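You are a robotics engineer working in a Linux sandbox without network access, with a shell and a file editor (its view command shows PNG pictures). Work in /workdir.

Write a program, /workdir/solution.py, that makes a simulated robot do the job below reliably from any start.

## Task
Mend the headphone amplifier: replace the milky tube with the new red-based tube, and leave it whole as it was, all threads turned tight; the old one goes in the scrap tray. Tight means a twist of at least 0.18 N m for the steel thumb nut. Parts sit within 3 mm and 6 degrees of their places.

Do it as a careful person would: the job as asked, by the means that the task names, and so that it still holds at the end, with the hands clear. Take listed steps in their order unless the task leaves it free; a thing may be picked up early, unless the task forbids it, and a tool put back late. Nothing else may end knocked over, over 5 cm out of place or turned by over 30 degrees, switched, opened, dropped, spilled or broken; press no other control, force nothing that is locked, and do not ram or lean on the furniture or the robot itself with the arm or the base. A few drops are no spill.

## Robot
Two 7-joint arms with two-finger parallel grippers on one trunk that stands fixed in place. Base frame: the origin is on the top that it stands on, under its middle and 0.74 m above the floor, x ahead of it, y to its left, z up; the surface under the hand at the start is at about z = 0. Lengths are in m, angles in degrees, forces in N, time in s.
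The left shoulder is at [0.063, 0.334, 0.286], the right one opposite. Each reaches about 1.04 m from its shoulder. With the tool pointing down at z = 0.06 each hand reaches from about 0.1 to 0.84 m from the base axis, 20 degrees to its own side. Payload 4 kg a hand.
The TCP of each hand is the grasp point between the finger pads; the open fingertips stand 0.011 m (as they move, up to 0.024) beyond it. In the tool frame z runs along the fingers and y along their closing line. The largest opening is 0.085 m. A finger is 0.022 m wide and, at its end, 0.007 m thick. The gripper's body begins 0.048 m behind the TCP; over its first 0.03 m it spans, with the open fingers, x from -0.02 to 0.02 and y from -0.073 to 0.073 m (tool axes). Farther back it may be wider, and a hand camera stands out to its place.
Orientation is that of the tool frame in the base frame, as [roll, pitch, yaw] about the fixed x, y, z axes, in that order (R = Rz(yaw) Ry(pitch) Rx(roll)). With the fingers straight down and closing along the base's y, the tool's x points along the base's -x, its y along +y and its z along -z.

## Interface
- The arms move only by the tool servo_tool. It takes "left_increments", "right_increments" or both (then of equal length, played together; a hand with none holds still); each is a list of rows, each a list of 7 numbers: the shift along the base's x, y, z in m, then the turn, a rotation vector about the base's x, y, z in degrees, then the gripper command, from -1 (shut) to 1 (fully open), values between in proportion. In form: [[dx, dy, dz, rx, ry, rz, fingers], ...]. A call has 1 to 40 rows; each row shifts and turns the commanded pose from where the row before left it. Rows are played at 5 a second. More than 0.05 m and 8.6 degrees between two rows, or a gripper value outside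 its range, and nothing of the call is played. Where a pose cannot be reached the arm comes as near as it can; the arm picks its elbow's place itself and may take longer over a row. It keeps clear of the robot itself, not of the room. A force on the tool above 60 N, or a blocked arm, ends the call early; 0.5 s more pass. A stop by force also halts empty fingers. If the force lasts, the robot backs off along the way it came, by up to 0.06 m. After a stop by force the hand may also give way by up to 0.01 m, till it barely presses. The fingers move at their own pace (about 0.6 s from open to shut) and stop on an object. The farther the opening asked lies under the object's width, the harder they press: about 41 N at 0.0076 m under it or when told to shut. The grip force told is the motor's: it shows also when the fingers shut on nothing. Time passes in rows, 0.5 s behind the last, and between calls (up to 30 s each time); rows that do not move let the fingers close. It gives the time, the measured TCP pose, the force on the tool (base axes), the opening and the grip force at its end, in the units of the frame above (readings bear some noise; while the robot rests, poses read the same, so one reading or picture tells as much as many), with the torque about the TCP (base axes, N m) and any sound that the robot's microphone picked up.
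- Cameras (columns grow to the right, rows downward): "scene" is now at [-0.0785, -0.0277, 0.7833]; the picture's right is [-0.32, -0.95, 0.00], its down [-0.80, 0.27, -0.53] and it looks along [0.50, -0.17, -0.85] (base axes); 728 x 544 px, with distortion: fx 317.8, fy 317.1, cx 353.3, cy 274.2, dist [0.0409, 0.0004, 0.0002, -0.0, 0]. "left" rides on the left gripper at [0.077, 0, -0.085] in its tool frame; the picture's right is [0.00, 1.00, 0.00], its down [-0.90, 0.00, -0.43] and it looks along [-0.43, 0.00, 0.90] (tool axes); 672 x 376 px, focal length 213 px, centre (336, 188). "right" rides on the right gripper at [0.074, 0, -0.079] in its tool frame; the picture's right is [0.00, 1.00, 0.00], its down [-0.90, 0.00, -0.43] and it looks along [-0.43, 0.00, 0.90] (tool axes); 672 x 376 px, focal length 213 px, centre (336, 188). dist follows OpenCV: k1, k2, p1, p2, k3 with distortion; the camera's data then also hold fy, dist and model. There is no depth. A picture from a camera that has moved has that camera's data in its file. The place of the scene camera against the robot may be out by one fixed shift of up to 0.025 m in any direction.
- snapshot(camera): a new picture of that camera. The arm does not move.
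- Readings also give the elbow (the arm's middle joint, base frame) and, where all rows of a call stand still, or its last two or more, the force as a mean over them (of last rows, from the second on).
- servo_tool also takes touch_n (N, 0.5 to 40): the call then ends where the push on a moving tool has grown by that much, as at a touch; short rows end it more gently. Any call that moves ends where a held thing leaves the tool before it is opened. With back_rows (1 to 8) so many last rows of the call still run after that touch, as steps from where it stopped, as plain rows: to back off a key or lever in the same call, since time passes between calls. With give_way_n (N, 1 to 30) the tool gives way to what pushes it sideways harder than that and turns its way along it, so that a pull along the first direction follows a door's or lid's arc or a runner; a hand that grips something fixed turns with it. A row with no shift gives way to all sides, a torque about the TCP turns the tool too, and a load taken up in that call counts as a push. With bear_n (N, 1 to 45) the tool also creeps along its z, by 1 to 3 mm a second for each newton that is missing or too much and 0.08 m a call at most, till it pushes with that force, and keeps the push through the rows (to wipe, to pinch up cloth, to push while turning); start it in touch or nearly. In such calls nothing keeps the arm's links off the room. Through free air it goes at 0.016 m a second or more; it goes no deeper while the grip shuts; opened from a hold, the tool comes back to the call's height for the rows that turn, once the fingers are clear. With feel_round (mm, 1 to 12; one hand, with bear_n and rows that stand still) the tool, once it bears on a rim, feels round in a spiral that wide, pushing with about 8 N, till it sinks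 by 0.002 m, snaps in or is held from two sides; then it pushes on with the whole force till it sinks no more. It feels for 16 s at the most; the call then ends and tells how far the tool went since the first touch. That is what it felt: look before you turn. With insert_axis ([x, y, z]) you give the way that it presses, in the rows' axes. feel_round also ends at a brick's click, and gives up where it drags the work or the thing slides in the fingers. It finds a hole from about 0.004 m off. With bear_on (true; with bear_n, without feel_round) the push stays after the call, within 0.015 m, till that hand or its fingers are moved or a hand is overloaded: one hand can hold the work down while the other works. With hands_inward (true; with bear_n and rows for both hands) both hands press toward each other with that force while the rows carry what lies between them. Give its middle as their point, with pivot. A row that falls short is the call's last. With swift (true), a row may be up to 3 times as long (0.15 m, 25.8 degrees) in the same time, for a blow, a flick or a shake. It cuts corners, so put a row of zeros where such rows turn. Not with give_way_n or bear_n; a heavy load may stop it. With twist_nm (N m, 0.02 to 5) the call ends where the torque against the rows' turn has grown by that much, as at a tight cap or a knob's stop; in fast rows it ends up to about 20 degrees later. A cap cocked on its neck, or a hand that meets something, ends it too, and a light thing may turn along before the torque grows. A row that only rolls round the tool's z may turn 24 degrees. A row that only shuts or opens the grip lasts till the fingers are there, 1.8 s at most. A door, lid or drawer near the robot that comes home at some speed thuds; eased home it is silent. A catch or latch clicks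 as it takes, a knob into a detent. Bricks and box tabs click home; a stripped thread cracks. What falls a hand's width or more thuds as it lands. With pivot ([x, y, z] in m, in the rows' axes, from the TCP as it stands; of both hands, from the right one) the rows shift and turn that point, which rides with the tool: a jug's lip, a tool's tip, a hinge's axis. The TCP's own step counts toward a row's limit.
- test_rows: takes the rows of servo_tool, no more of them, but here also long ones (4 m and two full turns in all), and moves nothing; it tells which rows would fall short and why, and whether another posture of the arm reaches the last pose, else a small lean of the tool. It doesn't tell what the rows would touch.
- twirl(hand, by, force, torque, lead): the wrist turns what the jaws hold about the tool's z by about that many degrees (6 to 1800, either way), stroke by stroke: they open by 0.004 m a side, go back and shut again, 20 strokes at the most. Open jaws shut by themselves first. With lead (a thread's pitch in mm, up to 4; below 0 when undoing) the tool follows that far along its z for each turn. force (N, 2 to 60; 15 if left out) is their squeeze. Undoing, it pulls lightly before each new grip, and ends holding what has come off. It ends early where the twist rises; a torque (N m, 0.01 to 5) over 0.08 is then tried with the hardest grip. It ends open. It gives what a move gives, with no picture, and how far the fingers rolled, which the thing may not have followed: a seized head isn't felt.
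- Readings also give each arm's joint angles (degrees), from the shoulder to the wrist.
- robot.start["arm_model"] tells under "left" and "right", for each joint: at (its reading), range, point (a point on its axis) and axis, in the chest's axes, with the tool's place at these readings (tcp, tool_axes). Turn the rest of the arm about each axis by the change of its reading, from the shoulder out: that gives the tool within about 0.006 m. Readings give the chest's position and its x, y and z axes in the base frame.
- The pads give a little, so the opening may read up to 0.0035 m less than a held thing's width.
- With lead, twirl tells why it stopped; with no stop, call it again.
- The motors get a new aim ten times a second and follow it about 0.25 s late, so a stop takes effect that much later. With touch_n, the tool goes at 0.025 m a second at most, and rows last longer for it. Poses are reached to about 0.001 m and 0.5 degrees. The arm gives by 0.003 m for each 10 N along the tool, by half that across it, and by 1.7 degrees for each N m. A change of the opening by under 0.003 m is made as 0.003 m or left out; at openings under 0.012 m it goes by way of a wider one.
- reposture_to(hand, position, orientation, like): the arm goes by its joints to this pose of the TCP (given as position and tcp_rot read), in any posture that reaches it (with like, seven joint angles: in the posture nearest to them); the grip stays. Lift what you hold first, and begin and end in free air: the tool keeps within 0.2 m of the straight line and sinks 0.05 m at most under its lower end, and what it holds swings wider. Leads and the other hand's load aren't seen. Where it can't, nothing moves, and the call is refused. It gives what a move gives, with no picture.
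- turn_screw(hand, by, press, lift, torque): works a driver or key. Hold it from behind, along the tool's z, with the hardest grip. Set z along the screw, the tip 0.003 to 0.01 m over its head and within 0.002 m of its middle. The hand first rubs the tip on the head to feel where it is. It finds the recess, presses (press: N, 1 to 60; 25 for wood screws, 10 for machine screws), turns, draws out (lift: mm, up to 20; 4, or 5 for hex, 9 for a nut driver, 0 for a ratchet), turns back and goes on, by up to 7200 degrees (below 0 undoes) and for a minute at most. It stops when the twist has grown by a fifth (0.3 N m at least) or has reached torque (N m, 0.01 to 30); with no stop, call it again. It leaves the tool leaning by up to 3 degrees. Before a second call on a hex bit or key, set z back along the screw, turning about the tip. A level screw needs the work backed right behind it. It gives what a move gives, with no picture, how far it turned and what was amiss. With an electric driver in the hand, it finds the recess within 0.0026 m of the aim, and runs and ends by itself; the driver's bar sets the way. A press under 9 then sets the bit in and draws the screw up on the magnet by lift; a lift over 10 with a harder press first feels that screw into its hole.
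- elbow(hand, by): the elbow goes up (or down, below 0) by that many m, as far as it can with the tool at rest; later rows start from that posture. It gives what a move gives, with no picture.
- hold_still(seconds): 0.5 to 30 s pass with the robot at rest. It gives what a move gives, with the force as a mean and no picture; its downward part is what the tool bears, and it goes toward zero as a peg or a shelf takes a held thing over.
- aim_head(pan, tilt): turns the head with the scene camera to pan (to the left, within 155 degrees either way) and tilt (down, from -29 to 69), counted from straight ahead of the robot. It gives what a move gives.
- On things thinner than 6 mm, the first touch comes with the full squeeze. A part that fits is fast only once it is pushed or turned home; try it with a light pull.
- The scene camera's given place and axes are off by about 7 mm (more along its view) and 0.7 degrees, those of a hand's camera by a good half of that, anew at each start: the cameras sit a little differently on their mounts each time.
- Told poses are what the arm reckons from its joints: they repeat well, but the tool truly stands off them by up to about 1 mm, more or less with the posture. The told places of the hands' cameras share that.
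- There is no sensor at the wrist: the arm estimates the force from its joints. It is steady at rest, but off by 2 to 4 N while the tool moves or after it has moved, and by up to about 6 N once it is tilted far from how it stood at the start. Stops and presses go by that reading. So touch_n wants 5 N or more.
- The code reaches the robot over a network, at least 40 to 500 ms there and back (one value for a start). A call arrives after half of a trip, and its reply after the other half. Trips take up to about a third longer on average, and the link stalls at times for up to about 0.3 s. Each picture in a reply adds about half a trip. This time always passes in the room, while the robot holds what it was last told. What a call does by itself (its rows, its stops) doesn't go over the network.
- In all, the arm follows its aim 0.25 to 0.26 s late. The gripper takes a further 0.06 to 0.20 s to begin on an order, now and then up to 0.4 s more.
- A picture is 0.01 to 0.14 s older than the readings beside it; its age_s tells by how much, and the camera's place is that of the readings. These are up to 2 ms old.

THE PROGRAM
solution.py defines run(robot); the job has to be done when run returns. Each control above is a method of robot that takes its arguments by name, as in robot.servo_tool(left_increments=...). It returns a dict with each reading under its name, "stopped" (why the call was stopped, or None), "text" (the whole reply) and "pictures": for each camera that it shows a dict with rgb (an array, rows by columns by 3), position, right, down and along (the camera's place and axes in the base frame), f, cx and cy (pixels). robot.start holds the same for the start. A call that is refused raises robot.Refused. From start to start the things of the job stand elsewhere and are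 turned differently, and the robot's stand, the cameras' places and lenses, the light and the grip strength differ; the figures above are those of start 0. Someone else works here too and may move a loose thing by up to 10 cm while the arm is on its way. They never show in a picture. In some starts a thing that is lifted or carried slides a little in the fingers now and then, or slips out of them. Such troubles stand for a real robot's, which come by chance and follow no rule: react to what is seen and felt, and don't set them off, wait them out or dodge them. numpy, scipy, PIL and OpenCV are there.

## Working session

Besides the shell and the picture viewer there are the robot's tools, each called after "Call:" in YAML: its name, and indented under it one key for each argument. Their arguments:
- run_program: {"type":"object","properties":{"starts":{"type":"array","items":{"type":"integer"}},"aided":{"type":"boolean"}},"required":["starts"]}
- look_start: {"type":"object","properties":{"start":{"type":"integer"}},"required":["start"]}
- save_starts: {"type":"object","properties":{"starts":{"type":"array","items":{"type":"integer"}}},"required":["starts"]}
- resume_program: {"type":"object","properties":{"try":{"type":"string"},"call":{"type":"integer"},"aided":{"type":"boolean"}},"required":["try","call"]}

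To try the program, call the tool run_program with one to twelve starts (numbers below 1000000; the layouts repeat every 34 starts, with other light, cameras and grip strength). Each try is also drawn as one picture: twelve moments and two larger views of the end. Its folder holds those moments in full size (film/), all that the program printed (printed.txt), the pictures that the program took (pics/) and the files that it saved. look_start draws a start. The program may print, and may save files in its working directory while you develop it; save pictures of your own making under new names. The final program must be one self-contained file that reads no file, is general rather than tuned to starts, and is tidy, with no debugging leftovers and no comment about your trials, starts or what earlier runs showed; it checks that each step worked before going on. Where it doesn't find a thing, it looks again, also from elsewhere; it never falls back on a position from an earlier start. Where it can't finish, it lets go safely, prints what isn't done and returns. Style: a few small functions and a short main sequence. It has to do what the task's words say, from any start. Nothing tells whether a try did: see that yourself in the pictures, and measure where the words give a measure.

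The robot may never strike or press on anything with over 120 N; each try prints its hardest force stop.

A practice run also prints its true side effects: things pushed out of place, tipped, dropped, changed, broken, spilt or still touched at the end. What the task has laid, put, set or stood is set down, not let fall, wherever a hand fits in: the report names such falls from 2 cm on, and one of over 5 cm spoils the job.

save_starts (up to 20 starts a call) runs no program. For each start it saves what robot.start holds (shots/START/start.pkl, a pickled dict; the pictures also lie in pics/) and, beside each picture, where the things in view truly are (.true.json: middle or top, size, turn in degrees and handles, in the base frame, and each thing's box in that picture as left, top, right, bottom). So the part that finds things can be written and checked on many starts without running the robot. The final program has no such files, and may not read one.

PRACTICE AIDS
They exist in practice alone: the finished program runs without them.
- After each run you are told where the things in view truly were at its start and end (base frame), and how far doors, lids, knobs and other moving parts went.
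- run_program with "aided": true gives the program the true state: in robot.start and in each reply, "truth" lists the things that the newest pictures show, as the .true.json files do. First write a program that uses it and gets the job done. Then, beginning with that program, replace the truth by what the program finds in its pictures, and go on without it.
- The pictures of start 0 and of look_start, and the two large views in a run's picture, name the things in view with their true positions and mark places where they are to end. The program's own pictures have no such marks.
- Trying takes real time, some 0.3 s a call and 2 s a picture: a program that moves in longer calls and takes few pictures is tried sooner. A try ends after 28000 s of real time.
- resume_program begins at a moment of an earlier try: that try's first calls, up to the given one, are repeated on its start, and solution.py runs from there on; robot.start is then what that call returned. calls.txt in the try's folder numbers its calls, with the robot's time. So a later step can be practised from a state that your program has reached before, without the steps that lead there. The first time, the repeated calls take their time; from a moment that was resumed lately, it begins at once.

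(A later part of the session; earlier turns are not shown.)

View /tmp/o.png

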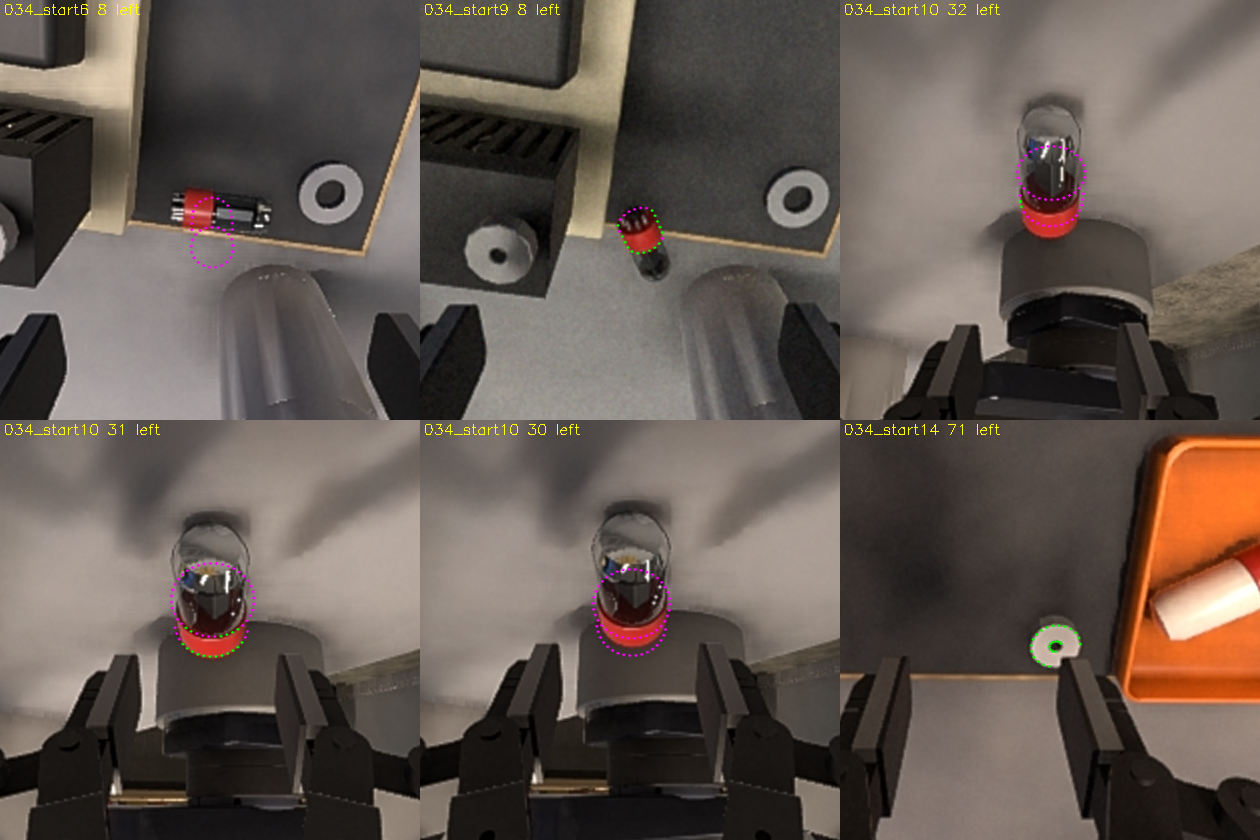

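```bash
cd /workdir; ls; wc -l src/*.py; cat src/a_head.py src/b_parts.py
```

```text
old
pics
runs
shots
solution.py
src
start0
tools
view
   67 src/a_head.py
   83 src/b_parts.py
  179 src/c_vision.py
  139 src/d_arm.py
  185 src/e_bench.py
  166 src/f_finding.py
  241 src/g_handling.py
   94 src/h_main.py
   33 src/x_collect.py
  120 src/x_debug.py
 1307 total
"""Mend the headphone amplifier: swap its milky tube for the new red-based one.

Poses are 4 x 4 matrices, lengths are metres and angles are degrees. The amplifier's
frame lies on the table under the middle socket, x along the cage, y to the rear.
"""
from contextlib import suppress
from copy import copy
from dataclasses import dataclass
from itertools import chain, islice, product
from operator import itemgetter

import cv2
import numpy as np
from scipy.spatial.transform import Rotation

inv, norm, last = np.linalg.inv, np.linalg.norm, itemgetter(-1)


class Trouble(Exception):
    """A step did not work."""


# ---------------------------------------------------------------- poses

def pose(x=0.0, y=0.0, z=0.0, yaw=0.0, pitch=0.0, roll=0.0):
    frame = np.eye(4)
    if yaw or pitch or roll:
        frame[:3, :3] = Rotation.from_euler("xyz", [roll, pitch, yaw], degrees=True).as_matrix()
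    frame[:3, 3] = x, y, z
    return frame


def moved(frame, shift=(0, 0, 0), turn=(0, 0, 0)):
    """The frame shifted along, and turned about, the base's axes."""
    frame = frame.copy()
    frame[:3, :3] = cv2.Rodrigues(np.radians(turn))[0] @ frame[:3, :3]
    frame[:3, 3] += shift
    return frame


def raised(frame, by):
    return moved(frame, (0, 0, by))


def step_between(a, b):
    """The shift and the turn that take frame a to frame b."""
    return b[:3, 3] - a[:3, 3], Rotation.from_matrix(b[:3, :3] @ a[:3, :3].T).as_rotvec(degrees=True)


def placed(frame, points):
    return points @ frame[:3, :3].T + frame[:3, 3]


def wrapped(angle):
    return (angle + 180) % 360 - 180


def heading(vector):
    return np.degrees(np.arctan2(vector[1], vector[0]))


def downward(x=0.0, y=0.0, z=0.0, yaw=0.0, pitch=0.0, roll=0.0):
    """A tool pose with the fingers down and the camera on the side of yaw.

    Pitch leans the hand toward its camera, roll along the fingers' closing line.
    """
    return pose(x, y, z, yaw, pitch, roll) @ np.diag([1.0, -1, -1, 1])


# ---------------------------------------------------------------- what things look like

def ring(radius, *heights, x=0.0, y=0.0):
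    angles = np.radians(np.arange(0, 360, 10))
    return np.array([[x + radius * np.cos(a), y + radius * np.sin(a), z] for z in heights for a in angles])


def block(length, width, *heights, x=0.0, y=0.0):
    return np.array([[x + i * length / 2, y + j * width / 2, z] for z in heights for i in (-1, 1) for j in (-1, 1)])


def rounded(corners, radius):
    ball = np.vstack([ring(np.cos(a), np.sin(a))[::3] for a in np.radians(np.arange(-90, 91, 30))])
    inner = corners - radius * np.sign(corners - corners.mean(0))
    return (inner[:, None] + radius * ball).reshape(-1, 3)


def bright(rgb):
    return rgb.mean(-1)


def dark(rgb):
    return -rgb.mean(-1)


def red(rgb):
    return 0.5 * np.maximum(rgb[..., 0] - 2 * rgb[..., 1] + rgb[..., 1:].min(-1), 0)


def not_red(rgb):
    return -red(rgb)


def blue(rgb):
    return 0.5 * (rgb[..., 2] - rgb[..., 0])


def orange(rgb):
    return 0.25 * (rgb[..., 0] - rgb[..., 2])


ANY = None
POST, BOARD_TOP, GREY_RING = 0.072, 0.010, (0.248, -0.013)

NUTS_ON = [(ring(0.0126, 0.166, x=x), bright) for x in (-POST, POST)]
CAGE_ON = [(block(0.178, 0.056, 0.151), ANY), (block(0.178, 0.056, 0.059, 0.151), dark)]
CHASSIS = [(rounded(block(0.0695, 0.0473, 0.05, 0.115, x=x, y=0.0784), 0.006), dark) for x in (-0.05, 0.05)] + [
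    (rounded(block(0.22, 0.1483, 0.01, 0.0598, y=0.033), 0.003), bright)]
MAT = [(block(0.5705, 0.26, BOARD_TOP, y=0.077), dark)]
TRAY = [(rounded(block(0.13, 0.10, 0.0, 0.025), 0.005), orange)]
NUT = [(ring(0.0032, 0.015), dark), (ring(0.0126, 0.015), bright)]
CAGE = [(block(0.178, 0.056, 0.092), ANY), (block(0.178, 0.056, 0, 0.092), ANY)]
BAR = [(block(0.162, 0.018, 0, 0.008), blue)]
SHIELD = [(ring(0.0085, 0.076), ANY), (ring(0.019, 0.076), ANY), (ring(0.019, 0, 0.076), ANY)]
DOME = np.vstack([ring(0.0128, 0.058, 0.062), ring(0.007, 0.071)])
TUBE = [(DOME, ANY), (ring(0.014, 0.009, 0.028), red)]
LYING_TUBE = [(ring(0.014, 0.028), not_red), TUBE[1]]
FITTINGS = [(DOME + [x, 0, 0.06], ANY) for x in (-0.042, 0.042)] + [(ring(0.004, 0.06, 0.159, x=x), ANY) for x in (-POST, POST)]


def fingertip(opening):
    return 0.0245 - 1.85 * opening**2


def fingers(opening):
    """The corners of both fingers, and of the palm, in the tool frame."""
    tip, pad = fingertip(opening), opening / 2
    finger = np.vstack([block(0.023, 0.009, tip, tip - 0.04, y=pad + 0.0045),
                        block(0.026, 0.02, tip - 0.05, y=pad + 0.02),
                        block(0.04, 0.055, -0.075, y=0.045)])
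    return [finger, finger * [1, -1, 1], block(0.04, 0.06, -0.06, -0.075)]


def hand_balls(opening):
    """Balls (x, y, z, radius) that cover the hand and the wrist, in the tool frame."""
    tip, pad = fingertip(opening), opening / 2
    half = [(*corner, 0) for corner in block(0.022, 0.007, tip, tip - 0.015, y=pad + 0.0035)] + [
        (0, pad + 0.01, tip - 0.033, 0.015), (0, pad + 0.018, tip - 0.051, 0.018), (0, 0.05, -0.075, 0.025),
        (0.08, 0, -0.09, 0.03), (-0.045, 0, -0.085, 0.02), (0.055, 0.045, -0.16, 0.035),
        (0, 0, -0.11, 0.045), (0, 0, -0.17, 0.06), (0, 0, -0.24, 0.06), (0, 0, -0.31, 0.06)]
    return np.vstack([half, np.multiply(half, [1, -1, 1, 1])])
```

```bash
cd /workdir; cat src/c_vision.py src/d_arm.py
```

```text
# ---------------------------------------------------------------- seeing

NEAR, FAR = (6, 4, 3, 2, 1.5, 1.5), (10, 8, 6, 4, 3, 2, 1.5, 1.5)


class View:
    """A picture, its camera, and a mask of the pixels in which something else is in the way."""

    def __init__(self, picture, mount=np.eye(4)):
        self.told = pose(*picture["position"])
        self.told[:3, :3] = Rotation.from_matrix(np.transpose([picture[k] for k in ("right", "down", "along")])).as_matrix()
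        self.mount = mount
        self.focal = np.array([picture["f"], picture.get("fy", picture["f"])])
        self.centre = np.array([picture["cx"], picture["cy"]])
        self.bend = picture.get("dist", (0, 0))[:2]
        self.rgb = cv2.GaussianBlur(np.float32(picture["rgb"]), (0, 0), 0.7)
        self.hidden = np.ones(self.rgb.shape[:2], np.uint8)
        self.hidden[3:-3, 3:-3] = 0
        self.busy = 0 * self.hidden

    @property
    def eye(self):
        return (self.told @ self.mount)[:3, 3]

    def pixels(self, points, nudge=np.eye(4)):
        seen = placed(inv(self.told @ self.mount @ nudge), points)
        flat = seen[..., :2] / np.maximum(seen[..., 2:], 0.01)
        square = (flat**2).sum(-1, keepdims=True)
        return np.float32(flat * (1 + self.bend[0] * square + self.bend[1] * square**2) * self.focal + self.centre)

    def plan(self, centre, height, cells, cell):
        """The plane at this height as seen from above, and where it is in plain view."""
        grid = np.mgrid[-cells:cells + 1, -cells:cells + 1].T * cell + centre[:2]
        pixels = self.pixels(np.dstack([grid, np.full(grid.shape[:2], height)]))
        return sampled(self.rgb, pixels), sampled(self.hidden, pixels) == 0

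    def hull(self, points):
        """A mask of the pixels that a convex body covers."""
        mask, hull = 0 * self.hidden, cv2.convexHull(self.pixels(points).clip(-1e4, 1e4).round().astype(np.int32))
        return cv2.polylines(cv2.fillConvexPoly(mask, hull, 1), [hull], True, 1, 4)

    def without(self, *bodies):
        view = copy(self)
        view.hidden = np.max([self.hidden, *map(self.hull, bodies)], 0)
        return view


def sampled(image, pixels):
    return cv2.remap(image, np.float32(pixels), None, cv2.INTER_LINEAR, borderMode=cv2.BORDER_REPLICATE)


def outline(corners, flat, spacing):
    """Points spaced along the outline of a convex body whose corners appear at flat, and its outward normals there."""
    first = cv2.convexHull(np.float32(flat), returnPoints=False)[:, 0]
    second = np.roll(first, -1)
    sides = flat[second] - flat[first]
    ends = np.r_[0, norm(sides, axis=1).cumsum()]
    count = int(np.clip(ends[-1] / spacing, 12, 200))
    side, share = divmod(np.interp((np.arange(count) + 0.5) * ends[-1] / count, ends, np.arange(len(ends))), 1)
    side, share = side.astype(int), share[:, None]
    normals = sides[side, ::-1] * [1, -1]
    return corners[first[side]] * (1 - share) + corners[second[side]] * share, normals / norm(normals, axis=1)[:, None]


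def edges(view, shapes, frame, reach):
    """Looks, up to reach pixels away, for the edges of the shapes, of which each hides those after it.

    Returns for each visible outline point its place in the frame, its normal, the pixel of the
    nearest strong edge and how clear that edge is, from 0 to 1.
    """
    mask, steps, found = view.hidden.copy(), np.arange(-reach - 1, reach + 1.1, 0.5), []
    for corners, tone in shapes:
        if np.ptp(corners[:, 2]) == 0 and placed(inv(frame), view.eye)[2] < corners[0, 2]:
            continue
        points, normals = outline(corners, view.pixels(placed(frame, corners)), 3)
        pixels = view.pixels(placed(frame, points))
        visible = sampled(mask, pixels[None])[0] == 0
        mask |= view.hull(placed(frame, corners))
        line = pixels[:, None] + steps[:, None] * normals[:, None]
        before, after = (sampled(view.rgb, line + sign * normals[:, None, ::-1] * [1, -1]) for sign in (-1, 1))
        if tone:
            before, after = tone(before), tone(after)
        rise, drift = -np.gradient(before + after, axis=1), (after - before) / 2
        if not tone:
            rise, drift = norm(rise, axis=2) / 1.7, norm(drift, axis=2) / 1.7
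        rows, peak = np.arange(len(points)), 1 + (rise * np.exp(-(steps / (reach + 1))**2))[:, 1:-1].argmax(1)
        low, top, high = (rise[rows, peak + k] for k in (-1, 0, 1))
        offset = steps[peak] + np.clip((high - low) / np.maximum(4 * (2 * top - low - high), 1e-6), -0.5, 0.5)
        clear = np.maximum(top, 0)**2 / (top**2 + 4 * drift[rows, peak]**2 + 4)
        found.append(np.c_[points, normals, pixels + offset[:, None] * normals, clear][visible])
    return np.hsplit(np.vstack(found), [3, 5, 7])


def nudge(values):
    return pose(*values[:3], *values[:2:-1])


def fit(views, shapes, frame, slack, mount_slack=(0,) * 6, reaches=NEAR):
    """Fits the outlines to the pictures' edges.

    The slack tells how far the frame may be off along and about its x, y and z. Returns the
    frame, the correction of the camera's mount and the share of the outlines that was seen.
    """
    scale, state = np.r_[slack, mount_slack], np.zeros(12)

    def errors(state):
        now, mount = frame @ nudge((state * scale)[:6]), nudge((state * scale)[6:])
        return np.concatenate([((view.pixels(placed(now, points), mount) - pixels) * normals).sum(1)
                               for view, (points, normals, pixels, _) in zip(views, found)])

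    mounts = [view.mount for view in views]
    for reach in reaches:
        for view, mount in zip(views, mounts):
            view.mount = mount @ nudge((state * scale)[6:])
        found = [edges(view, shapes, frame @ nudge((state * scale)[:6]), reach) for view in views]
        for view, mount in zip(views, mounts):
            view.mount = mount
        clear = np.vstack([item[3] for item in found])[:, 0]
        error = errors(state)
        slopes = np.transpose([(errors(state + 0.01 * unit) - error) / 0.01 if size else 0 * error for unit, size in zip(np.eye(12), scale)])
        for _ in range(4):
            weight = clear / (1 + (3 * error / reach)**2)**2
            step = -np.linalg.solve(slopes.T * weight @ slopes + np.eye(12), slopes.T * weight @ error + state)
            state, error = state + step, error + slopes @ step
    support = (clear / (1 + error**4)).sum() / (len(clear) + 5)
    return frame @ nudge((state * scale)[:6]), nudge((state * scale)[6:]), support


def search(view, shapes, frame, radius, turns=(0,), cell=0.0015, count=4):
    """The likeliest frames within radius of the given one, turned about the vertical by one of turns."""
    bodies = [placed(frame, corners) - [*frame[:2, 3], 0] for corners, _ in shapes]
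    inner, border = int(radius / cell), int(max(norm(body[:, :2], axis=1).max() for body in bodies) / cell) + 2
    size, scores = 2 * inner + 1, np.zeros((len(turns), 2 * inner + 1, 2 * inner + 1), np.float32)
    for body, (_, tone) in zip(bodies, shapes):
        points, normals = outline(body, body[:, :2] / (1 - body[:, 2:]), 4 * cell)
        plan, visible = view.plan(frame[:3, 3], points[:, 2].mean(), inner + border, cell)
        plan = cv2.GaussianBlur((tone or bright)(plan), (0, 0), 1)
        fall = -np.gradient(plan, axis=1) - 1j * np.gradient(plan, axis=0)
        power = 1 if tone else 2
        fall = np.complex64((fall / np.hypot(abs(fall), 2 / power**2))**power * visible)
        for score, turn in zip(scores, np.exp(1j * np.radians(turns))):
            for place, normal in zip(points[:, :2] @ [1, 1j] * turn / cell, normals @ [1, 1j] * turn):
                column, row = border + round(place.real), border + round(place.imag)
                score += (fall[row:row + size, column:column + size] * np.complex64(normal.conjugate()**power)).real
    frames = []
    for _ in range(count):
        turn, row, column = np.unravel_index(scores.argmax(), scores.shape)
        frames.append(moved(frame, ((column - inner) * cell, (row - inner) * cell, 0), (0, 0, turns[turn])))
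        scores[max(turn - 3, 0):turn + 4, max(row - 6, 0):row + 7, max(column - 6, 0):column + 7] = -np.inf
    return frames


def redness(rgb):
    return np.clip(red(rgb) / (bright(rgb) + 10) / 0.4 - 0.2, 0, 1)


def red_patches(view, centre, radius, height):
    """The middles of the red patches that are about as large as the base of a tube."""
    cells, cell = int(radius / 0.001), 0.001
    plan, visible = view.plan(centre, height, cells, cell)
    mask = cv2.morphologyEx(np.uint8((redness(plan) > 0.55) & visible), cv2.MORPH_CLOSE, np.ones((5, 5)))
    for contour in cv2.findContours(mask, cv2.RETR_EXTERNAL, cv2.CHAIN_APPROX_NONE)[0]:
        sides, area = cv2.minAreaRect(contour)[1], cv2.moments(contour)
        if 7 < min(sides) < 42 and 20 < max(sides) < 95 and area["m00"] > 80:
            yield np.r_[centre[:2] + (np.array([area["m10"], area["m01"]]) / area["m00"] - cells) * cell, height]


def tube_match(view, patch, yaw, pitch):
    """Where the base's middle is if a tube turned this way makes the red patch, how red its base is and how glassy its bulb."""
    frame, side = pose(*patch, yaw, pitch), ring(0.014, *np.linspace(-0.0095, 0.0095, 9))
    facing = np.maximum((side * [1, 1, 0]) @ frame[:3, :3].T @ (view.eye - patch), 1e-12)
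    rays = placed(frame, side) - view.eye
    frame[:3, 3] += patch - view.eye - np.average(rays * (patch[2] - view.eye[2]) / rays[:, 2:], 0, facing)
    base = np.average(redness(sampled(view.rgb, view.pixels(placed(frame, side))[None]))[0], 0, facing)
    glass = view.pixels(placed(frame, np.mgrid[0:1, -0.012:0.0121:0.002, 0.02:0.051:0.002][:, 0].T))
    steps = abs(np.diff(np.log(bright(sampled(view.rgb, glass)) + 10), axis=1)) * (sampled(view.hidden | view.busy, glass) == 0)[:, 1:]
    return frame[:3, 3], base, 10 * np.minimum(steps, 0.1).mean()


# ---------------------------------------------------------------- arms

UPPER_ARM, FOREARM, HAND = 0.4208, 0.3144, 0.3095
WIDEST = 0.085


class Arm:
    """One arm: its last readings, its camera's correction, its load and the TCP's pose in the load's frame."""

    def __init__(self, robot, side):
        self.robot, self.side = robot, side
        self.sign = 1 if side == "left" else -1
        self.shoulder = np.array([0.06, 0.33 * self.sign, 0]) + robot.start["chest position"]
        self.rest = downward(0.12, 0.66 * self.sign, 0.36, 80 * self.sign)
        self.reply, self.opening, self.mount = robot.start, WIDEST, np.eye(4)
        self.load = self.hold = None

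    def reading(self, name):
        return np.array(self.reply[f"{self.side}_{name}"], float)

    @property
    def tcp(self):
        return pose(*self.reading("position"), *self.reading("tcp_rot")[::-1])

    @property
    def carried(self):
        return self.tcp @ inv(self.hold)

    def height(self, goal):
        """How far the load is above the goal."""
        return self.carried[2, 3] - goal[2, 3]

    def look(self):
        view = View(self.robot.snapshot(camera=self.side)["pictures"][self.side], self.mount)
        return view.without(*(placed(self.tcp, corners) for corners in fingers(self.reading("grip_width"))))

    def facing(self, point):
        """The hand's yaw over this point at which the wrist is in the middle of its range."""
        return heading(point - self.shoulder)

    def joints(self, tcp):
        """The joint angles for a pose with the elbow up; not a number where the arm is too long or short."""
        wrist = tcp[:3, 3] - HAND * tcp[:3, 2] - self.shoulder
        span = norm(wrist)
        if not 0.24 < span < 0.731:
            return np.full(7, np.nan)
        lift = np.arccos(wrist[2] / span) - np.arccos((UPPER_ARM**2 + span**2 - FOREARM**2) / (2 * UPPER_ARM * span))
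        bend = np.arccos((span**2 - UPPER_ARM**2 - FOREARM**2) / (2 * UPPER_ARM * FOREARM))
        lift, bend, swing = np.degrees(lift), np.degrees(bend), heading(wrist)
        hand = inv(pose(yaw=swing, pitch=lift + bend)) @ tcp @ np.diag([-1, -1, 1, 1])
        twist, tilt, roll = Rotation.from_matrix(hand[:3, :3]).as_euler("ZYZ", degrees=True)
        return np.array([-self.sign * swing, lift, 0, bend, self.sign * twist, tilt, self.sign * roll])

    def strain(self, *poses):
        """How near the poses bring the elbow or the wrist to the end of its range, which is at 1."""
        angles = np.array([self.joints(tcp)[3:] for tcp in poses])
        return np.nan_to_num(abs(angles - [75, 0, 60, 0]) / [70, 130, 57, 175], nan=2).max()

    def line(self, start, end, step=0.04):
        """Poses along a straight line, rolled the way round that the wrist's range allows."""
        axis = np.cross(start[:3, 2], end[:3, 2])
        lean = axis / max(norm(axis), 1e-9) * np.degrees(np.arctan2(norm(axis), start[:3, 2] @ end[:3, 2]))
        shift = end[:3, 3] - start[:3, 3]
        unrolled = moved(start, shift, lean)
        roll = heading(unrolled[:3, :3].T @ end[:3, 0])
        first, second = self.joints(start), self.joints(unrolled)
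        if np.isfinite(first + second).all():
            wrist = self.sign * (first[6] + wrapped(second[6] - first[6])) + roll
            roll += wrapped(wrist) - wrist
        count = int(np.ceil(max(norm(shift) / step, np.hypot(norm(lean), roll) / 8, 1)))
        return [moved(start, shift * t, lean * t) @ pose(yaw=roll * t) for t in np.arange(1, count + 1) / count]

    def rows(self, poses):
        rows, aim = [], self.tcp
        for target in poses:
            shift, turn = step_between(aim, target)
            rows.append([*shift.round(4), *turn.round(1)])
            aim = moved(aim, rows[-1][:3], rows[-1][3:])
        return rows

    def increments(self, rows):
        return {f"{self.side}_increments": [[*map(float, row), 2 * self.opening / WIDEST - 1] for row in rows]}

    def can_follow(self, corners):
        """Asks the robot whether straight lines through these poses are within reach and clear of itself."""
        poses = []
        for start, end in zip([self.tcp, *corners], corners):
            poses += self.line(start, end)[::-1][::6][::-1]
        return "every row is in reach" in self.robot.test_rows(**self.increments(self.rows(poses)))["text"]

    def play(self, rows, **options):
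        """Plays the rows. Returns True if the touch or twist that was asked for ended them."""
        for first in range(0, len(rows), 40):
            self.reply = self.robot.servo_tool(**self.increments(rows[first:first + 40]), **options)
            stopped = self.reply["stopped"] or ""
            if self.load and ("left the tool" in stopped or self.reading("grip_width") < self.load.size[1] - 0.005):
                part, self.load = self.load, None
                part.frame, part.seated = pose(*self.carried[:2, 3], 0, heading(self.carried[:3, 0])), False
                raise Trouble(f"the {part.name} slipped out of the fingers")
            if "asked" in stopped:
                return True
            if stopped or "out of reach" in self.reply["text"]:
                raise Trouble(stopped or f"the {self.side} arm fell short")
        return False

    def move(self, target, step=0.04, **options):
        return self.play(self.rows(self.line(self.tcp, target, step)), **options)

    def settle(self, target):
        """Moves, and corrects what the arm's servo leaves over."""
        for _ in range(4):
            shift, turn = step_between(self.tcp, target)
            if norm(shift * [1, 1, 0.4]) < 0.0006 and norm(turn) < 0.8:
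                break
            share = 0.7 if norm(shift) < 0.002 and norm(turn) < 2 else 1
            self.move(moved(self.tcp, shift * share, turn * share), 0.02)

    def grip(self, opening):
        """Sets the fingers' opening, and returns the width between them."""
        self.opening = opening
        self.play([[0] * 6])
        return float(self.reading("grip_width"))

    def roll(self, by, rise=0.0, opening=None, **options):
        """Rolls the hand about the vertical, after setting the fingers' opening if one is given."""
        count, pause = int(abs(by) / 22.6) + 1, opening not in (None, self.opening)
        self.opening = opening if pause else self.opening
        return self.play([[0] * 6] * pause + [[0, 0, round(rise / count, 4), 0, 0, by / count]] * count, **options)

    def raise_elbow(self):
        if abs(self.reading("joint angles")[2]) > 30:
            self.reply = self.robot.elbow(hand=self.side, by=0.3)

    def reposture(self, target):
        angles = Rotation.from_matrix(target[:3, :3]).as_euler("xyz", degrees=True).tolist()
        self.reply = self.robot.reposture_to(hand=self.side, position=target[:3, 3].tolist(),
                                             orientation=angles, like=self.joints(target).tolist())
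```

```bash
cd /workdir; cat src/e_bench.py src/f_finding.py
```

```text
# ---------------------------------------------------------------- the bench

@dataclass(eq=False)
class Part:
    """A thing on the bench. Its frame lies in the middle of its foot."""

    name: str
    shapes: list
    size: tuple
    grip: float = 0.0
    seat: np.ndarray = None
    entry: float = 0.0
    frame: np.ndarray = None
    seated: bool = False
    walls: tuple = ()

    @property
    def round(self):
        return self.size[0] == self.size[1]

    @property
    def upright(self):
        return self.frame[2, 2] > 0.8

    @property
    def open(self):
        return self.size[1] + 0.018

    @property
    def shut(self):
        return self.size[1] - 0.008

    @property
    def turns(self):
        """The turns about its own axis that leave it as it is."""
        return [pose(yaw=yaw) for yaw in (0, 180, 90, -90, 30, -30, 60, -60, 120, -120, 150, -150)[:12 if self.round else 2]]

    def box(self):
        return placed(self.frame, block(*self.size[:2], 0, self.size[2]))

    def balls(self, frame):
        """Points all over the part's box, as balls without a radius."""
        length, width, height = self.size
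        points = np.vstack([block(length * k, width, 0, height) for k in (0.2, 0.6, 1)])
        return np.c_[placed(frame, points), np.zeros(len(points))]


def boxes(frame, *entries):
    return [(frame @ pose(x, y), size) for x, y, *size in entries]


def gap(balls, solids):
    """The least distance between the balls and the boxes."""
    frames, sizes = inv([frame for frame, _ in solids]), np.array([size for _, size in solids])[:, None]
    local = np.einsum("bij,nj->bni", frames[:, :3, :3], balls[:, :3]) + frames[:, None, :3, 3]
    beyond = abs(local - sizes * [0, 0, 0.5]) - sizes / 2 - [0.003, 0.003, 0]
    return (norm(np.maximum(beyond, 0), axis=2) + np.minimum(beyond.max(2), 0) - balls[:, 3]).min()


class Bench:
    """Where everything is, as far as it has been seen, and the ways that keep clear of it."""

    def __init__(self, robot):
        self.robot = robot
        self.arms = [Arm(robot, side) for side in ("left", "right")]
        self.arm = self.busy = self.board = None
        self.amp = Part("amplifier", CHASSIS, (0.22, 0.148, 0.06))
        self.tray = Part("scrap tray", TRAY, (0.13, 0.10, 0.025), walls=(
            (-0.063, 0, 0.004, 0.1, 0.025), (0.063, 0, 0.004, 0.1, 0.025), (0, -0.048, 0.13, 0.004, 0.025), (0, 0.048, 0.13, 0.004, 0.025)))
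        self.nuts = [Part(f"{side} thumb nut", NUT, (0.026, 0.026, 0.015), 0.026, pose(x, 0, 0.151), seated=True)
                     for side, x in (("left", -POST), ("right", POST))]
        self.cage = Part("cage", CAGE, (0.178, 0.056, 0.092), 0.086, pose(z=0.059), 0.011, seated=True)
        self.bar = Part("retainer bar", BAR, (0.162, 0.018, 0.008), 0.025, pose(z=0.138), 0.021, seated=True)
        self.shield = Part("shield", SHIELD, (0.038, 0.038, 0.076), 0.073, pose(z=0.059), 0.028, seated=True)
        self.old = Part("milky tube", TUBE, (0.026, 0.026, 0.071), 0.062, pose(z=0.060), seated=True)
        self.new = Part("new tube", TUBE, (0.026, 0.026, 0.071), 0.062, pose(z=0.060), 0.008)
        self.parts = [self.tray, *self.nuts, self.cage, self.bar, self.shield, self.old, self.new]
        self.cage_spot, self.clutter = None, []

    @property
    def helper(self):
        return self.arms[self.arm is self.arms[0]]

    def lay_out(self, frame):
        """Puts the board round the amplifier, and the tray where to begin looking for it."""
        self.board, self.tray.frame = frame, frame @ pose(-0.218, -0.008, BOARD_TOP)
        self.update(self.amp, frame)

    def update(self, part, frame):
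        part.frame = frame
        for other in self.parts:
            if other.seated:
                other.frame = self.amp.frame @ other.seat

    def shapes(self, part):
        """What the part looks like; the amplifier with all that sits on it."""
        if part is not self.amp:
            return part.shapes
        return [(placed(other.seat, corners), tone) for other in self.parts if other.seated
                for corners, tone in other.shapes] + FITTINGS + CHASSIS

    def floor(self, points, part=None):
        """The height of the table, board, tray, chassis or transformers under the points, or of the part's seat."""
        levels = [(self.board, 0.077, (0.29, 0.135), BOARD_TOP), (self.tray.frame, 0, (0.06, 0.045), 0.014),
                  (self.amp.frame, 0.033, (0.11, 0.074), 0.06), (self.amp.frame, 0.078, (0.085, 0.024), 0.115)]
        if part is not None:
            levels.append((self.amp.frame, 0, (0.089, 0.028), part.seat[2, 3]))
        return np.max([top * (abs(placed(inv(frame), points)[..., :2] - [0, y]) < half).all(-1) for frame, y, half, top in levels], 0)

    def things(self, *ignored):
        """Boxes round the parts, the output tubes, the posts, the grey ring, the chassis and the transformers."""
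        solids = [solid for part in self.parts if part.frame is not None and part not in ignored
                  for solid in boxes(part.frame, *part.walls or [(0, 0, *part.size)])]
        solids += boxes(self.amp.frame, *[(x, 0, 0.03, 0.03, 0.131) for x in (-0.042, 0.042)],
                        *[(x, 0, 0.01, 0.01, 0.159) for x in (-POST, POST)])
        solids += boxes(self.amp.frame, (0, 0.033, *self.amp.size), (0, 0.078, 0.17, 0.047, 0.114))
        return solids + boxes(self.board, (*GREY_RING, 0.044, 0.044, 0.022))

    def solids(self, *ignored):
        """The things, the board, the space behind it where the leaflet stands, and the robot's own feet and mast."""
        return (self.things(*ignored) + boxes(self.board, (0, 0.077, 0.575, 0.265, BOARD_TOP), (0.35, 0.4, 0.55, 0.3, 0.27))
                + boxes(pose(), (-0.04, 0, 0.14, 0.05, 0.12), (-0.08, 0, 0.12, 0.05, 0.8),
                        *[(*arm.shoulder[:2], 0.09, 0.09, 0.33) for arm in self.arms]))

    def fits(self, arm, tcp, opening, *ignored):
        """Whether the arm reaches the pose and its hand has room there."""
        balls = hand_balls(opening)
        balls[:, :3] = placed(tcp, balls[:, :3])
        return (balls[:, 2] - balls[:, 3]).min() > 0.0015 and gap(balls, self.solids(*ignored)) > 0.0015 and arm.strain(tcp) < 0.98

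    def route(self, arm, start, end, load=None, hold=None):
        """The corners of a free way up, across and down; None if there is none."""
        high = max(0.22, 0.195 + load.grip if load else 0)
        stops = [downward(*frame[:2, 3], high, arm.facing(frame[:3, 3])) for frame in (start, self.amp.frame, end)]
        for via, height in product(([], stops[1:2], stops[::2], stops), (high, 0.13)):
            up, over = (raised(tcp, max(height - tcp[2, 3], 0)) for tcp in (start, end))
            corners = [up, *via, over]
            poses = (tcp for a, b in zip(corners, corners[1:]) for tcp in arm.line(a, b)[::-1])
            if (start[2, 3] > height or arm.strain(up) < 0.98) and arm.strain(over, *via) < 0.98 and all(
                    self.fits(arm, tcp, 0.05, load) and (not load or gap(load.balls(tcp @ inv(hold)), self.solids(load)) > 0.003)
                    for tcp in poses):
                return [*corners, end]
        return None

    def travel(self, arm, end):
        corners = self.route(arm, arm.tcp, end, arm.load, arm.hold)
        if corners is None:
            raise Trouble(f"the {arm.side} hand has no free way")
        for corner in corners:
            shift, turn = step_between(arm.tcp, corner)
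            if norm(shift) > 0.003 or norm(turn) > 1:
                arm.move(corner, 0.02 if arm.load else 0.04)
            if corner is corners[0]:
                arm.raise_elbow()

    def ready(self, arm):
        """A pose high over the table, between the arm's shoulder and the amplifier."""
        yaw = arm.facing(self.amp.frame[:3, 3])
        return pose(*arm.shoulder[:2], 0.34, yaw) @ downward(0.38)

    def use(self, arm):
        """Gives the table to this arm, or to none, and sends the others to their rest."""
        if self.busy not in (arm, None):
            self.travel(self.busy, self.ready(self.busy))
            self.busy.reposture(self.busy.rest)
        if arm not in (self.busy, None):
            arm.reposture(self.ready(arm))
        self.busy = arm

    def free_spots(self, part):
        """Frames with room round the part, the handiest first. The flat bar is easiest to take from the transformers."""
        taken, spots = self.things(part) + self.clutter + [(self.tray.frame, self.tray.size)], []
        if self.cage_spot is not None and part in self.nuts:
            taken.append((self.cage_spot, self.cage.size))
        for x, y, yaw in product(np.arange(-0.26, 0.27, 0.015), np.arange(-0.02, 0.2, 0.015), [0] if part.round else [0, 90]):
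            spot = self.board @ pose(x, y, BOARD_TOP, yaw)
            away = norm((spot[:3, 3] - self.arm.shoulder)[:2])
            if 0.25 < away < 0.66 and (abs(part.balls(inv(self.board) @ spot)[:, :2] - [0, 0.077]) < [0.28, 0.125]).all():
                room = gap(part.balls(spot), taken)
                if room > 0.008:
                    spots.append((spot, abs(away - 0.37) + 20 * max(0.02 - room, 0)))
        shelf = self.amp.frame @ pose(0, 0.078, 0.115)
        return [shelf] * bool(part is self.bar and gap(part.balls(shelf), taken) > 0) + [spot for spot, _ in sorted(spots, key=last)]


# ---------------------------------------------------------------- finding things

SEEN = 0.25


def masked(bench, view, part, frame):
    """The view without what stands higher than the part would at this frame."""
    if part is bench.amp:
        return view.without(*(other.box() for other in bench.parts[1:] if other.frame is not None and not other.seated))
    top = part.balls(frame)[:, 2].max()
    return view.without(*(placed(other, block(*size[:2], max(top - other[2, 3], 0), size[2]))
                          for other, size in bench.things(part) if other[2, 3] + size[2] > top + 0.004))


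def standing(bench, view, part, radius):
    """The upright frame near the part's last one that fits the picture best, and how well it does."""
    shapes, slack = bench.shapes(part), (0.004, 0.004, 0, 0, 0, 0 if part.round else 3)

    def grounded(frame):
        level = part.frame[2, 3] if part.seat is None else bench.floor(frame[:3, 3], part)
        return pose(*frame[:2, 3], level, heading(frame[:3, 0]))

    def fitted(frame):
        return fit([masked(bench, view, part, frame)], shapes, frame, slack)[::2]

    found = [fitted(grounded(part.frame))]
    levels = {part.frame[2, 3]} if part.seat is None else {BOARD_TOP, 0.06, 0.115, round(part.seat[2, 3], 2)}
    for level in levels if radius and found[0][1] < 0.55 else []:
        start = pose(*part.frame[:2, 3], level, heading(part.frame[:3, 0]))
        rough = search(masked(bench, view, part, start), shapes, start, radius, (0,) if part.round else np.arange(-90, 90, 3))
        found += [fitted(frame) for frame in map(grounded, rough) if abs(frame[2, 3] - level) < 0.015
                  and (part is bench.amp or gap(part.balls(raised(frame, 0.002)), bench.things(part)) > -0.008)]
    return max(found, key=last)


def resting(bench, base, yaw):
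    """The frame of a tube that lies with its base's middle over this point, perhaps across the board's edge."""
    along = np.arange(-0.017, 0.05, 0.002)
    radii = np.select([along < -0.0095, along < 0.0095], [0.009, 0.014], 0.013)
    least = bench.floor(placed(pose(*base, yaw), along[:, None] * [1, 0, 0])) + radii
    slope = min(np.arange(-0.3, 0.3, 0.02), key=lambda slope: (least - slope * (along - 0.016)).max())
    return pose(*base[:2], (least - slope * along).max(), yaw, 90 - np.degrees(slope)) @ pose(z=-0.0185)


def refit_tube(bench, view, tube, frame):
    """The frame near this one, standing or lying like it, that fits the picture best, and how well it does."""
    if frame[2, 2] > 0.8:
        frame = pose(*frame[:2, 3], bench.floor(frame[:3, 3]))
        return fit([masked(bench, view, tube, frame)], TUBE, frame, (0.004, 0.004, 0, 0, 0, 0))[::2]
    frame = resting(bench, placed(frame, np.array([0, 0, 0.0185])), heading(frame[:3, 2]))
    return fit([masked(bench, view, tube, frame)], LYING_TUBE, frame, (0, 0.004, 0.004, 6, 0, 0))[::2]


def tubes(bench, view, tube, centre, radius):
    """The frames of the red-based tubes in the picture, each with how well it fits."""
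    for x, y, length, width in ((0, -0.056, 0.58, 0.005), (0, 0.21, 0.58, 0.005), (-0.288, 0.077, 0.005, 0.27), (0.288, 0.077, 0.005, 0.27)):
        view.busy |= view.hull(placed(bench.board, block(length, width, 0, BOARD_TOP, x=x, y=y)))
    for patch in red_patches(view, centre, radius, 0.019):
        ray = patch + (view.eye - patch) * np.arange(0.12, -0.01, -0.001)[:, None] / (view.eye[2] - patch[2])
        patch = ray[np.argmax(ray[:, 2] < bench.floor(ray) + 0.0155)]
        matches = {yaw: tube_match(view, patch, yaw, 90) for yaw in range(0, 360, 5)}
        yaw = max(matches, key=lambda yaw: matches[yaw][1] + 0.25 * matches[yaw][2])
        lying, support = refit_tube(bench, view, tube, resting(bench, matches[yaw][0], yaw))
        yield max((lying, min(support, matches[yaw][2])), refit_tube(bench, view, tube, pose(*tube_match(view, patch, 0, 0)[0])), key=last)


def locate(bench, arm, part, radius=0.13):
    """Looks for the part round its last place, not minding its twin or the grey ring. Returns whether it was seen."""
    part = bench.amp if part.seated else part
    view = arm.look().without(placed(bench.board, ring(0.022, BOARD_TOP, 0.022) + [*GREY_RING, 0]),
                              *(twin.box() for twin in bench.parts if twin.shapes is part.shapes and twin is not part))
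    if part.shapes is TUBE:
        found = [refit_tube(bench, view, part, part.frame), *tubes(bench, view, part, part.frame[:3, 3], radius)]
    else:
        found = [standing(bench, view, part, radius)]
    frame, support = max(found, key=last)
    if support > SEEN:
        bench.update(part, frame)
    return support > SEEN


def lookouts(bench, arm, point):
    """Poses that the arm can go to and from which its camera sees the point."""
    for back, yaw in product((-0.04, 0.03, 0.1, 0.15), (0, 90, -90, 130, -130)):
        tcp = downward(*point[:2], 0.22, arm.facing(point) + yaw) @ pose(x=-back)
        corners = bench.route(arm, arm.tcp if arm is bench.busy else bench.ready(arm), tcp)
        if corners:
            bench.use(arm)
            if arm.can_follow(corners):
                yield tcp


def find(bench, part):
    """Looks for the part from one side after the other."""
    for arm in sorted(bench.arms, key=lambda arm: arm is not bench.arm):
        for count, tcp in enumerate(islice(lookouts(bench, arm, part.frame[:3, 3]), 4)):
            bench.travel(arm, tcp)
            if locate(bench, arm, part, 0.13 + 0.05 * count):
                return
    raise Trouble(f"the {part.name} was not found")


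def scene_views(robot):
    for pan in (0, 35, -35):
        robot.aim_head(pan=pan, tilt=69)
        yield View(robot.snapshot(camera="scene")["pictures"]["scene"])


def survey(bench):
    """Finds the amplifier, first with the head and then with the better arm, whose camera it calibrates."""
    whole = NUTS_ON + CAGE_ON + CHASSIS + MAT
    for arm in bench.arms:
        arm.reposture(arm.rest)
    views = [arm.look() for arm in bench.arms]
    for scene in scene_views(bench.robot):
        rough = search(scene, NUTS_ON + CHASSIS + MAT, pose(0.35), 0.5, np.arange(0, 360, 3), 0.005, 3)
        rough, _, support = max((fit([scene], whole, frame, (0.02, 0.02, 0.02, 0, 0, 3), reaches=FAR) for frame in rough), key=last)
        if support < 0.5:
            continue
        bench.lay_out(frame := raised(rough, -rough[2, 3]))
        bench.arm = arm = min(bench.arms, key=lambda arm: abs(norm(frame[:2, 3] - arm.shoulder[:2]) - 0.44))
        bench.use(arm)
        close = []
        for x, y, z, yaw in ((0, 0.02, 0.3, 0), (-0.04, 0, 0.23, -100), (0.08, 0.06, 0.23, 100), (0.06, 0, 0.23, 0)):
            point = placed(frame, np.array([x, y, z]))
            bench.travel(arm, downward(*point, arm.facing(point) + yaw))
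            close.append(arm.look())
            if len(close) == 1:
                frame = search(close[0], whole, frame, 0.06, np.arange(-4, 5), 0.002, 1)[0]
        frame, mount, support = fit(close, whole, frame, (0.01, 0.01, 0, 0, 0, 3), (0.004, 0.004, 0.008, 0.7, 0.7, 0.7), FAR)
        if support > 0.5:
            arm.mount = arm.mount @ mount
            for view in close:
                view.mount = arm.mount
            scene.told = frame @ inv(rough) @ scene.told
            bench.lay_out(frame)
            return close + [scene] + views
        bench.use(None)
    raise Trouble("the amplifier was not found")


def more_views(bench):
    """Further pictures of the table, from the head and from both hands."""
    bench.use(None)
    yield from scene_views(bench.robot)
    for arm, x, y in product(bench.arms, (-0.35, 0, 0.35), (-0.12, 0.15)):
        for tcp in islice(lookouts(bench, arm, placed(bench.board, np.array([x, y, 0]))), 1):
            bench.travel(arm, tcp)
            yield arm.look()


def find_new_tube(bench, views):
    """Goes through the pictures for red patches, and looks at each from close by."""
    tried = []
    for view in chain(views, more_views(bench)):
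        view = view.without(bench.tray.box(), *(placed(frame, block(*size[:2], 0, size[2])) for frame, size in bench.things(bench.new)))
        for frame, support in sorted(tubes(bench, view, bench.new, bench.board[:3, 3], 0.6), key=last, reverse=True):
            if support > 0.12 and all(norm(frame[:3, 3] - point) > 0.05 for point in tried):
                tried.append(frame[:3, 3])
                bench.new.frame = frame
                with suppress(Trouble):
                    return find(bench, bench.new)
                bench.new.frame = None
    raise Trouble("the new tube was not found")
```

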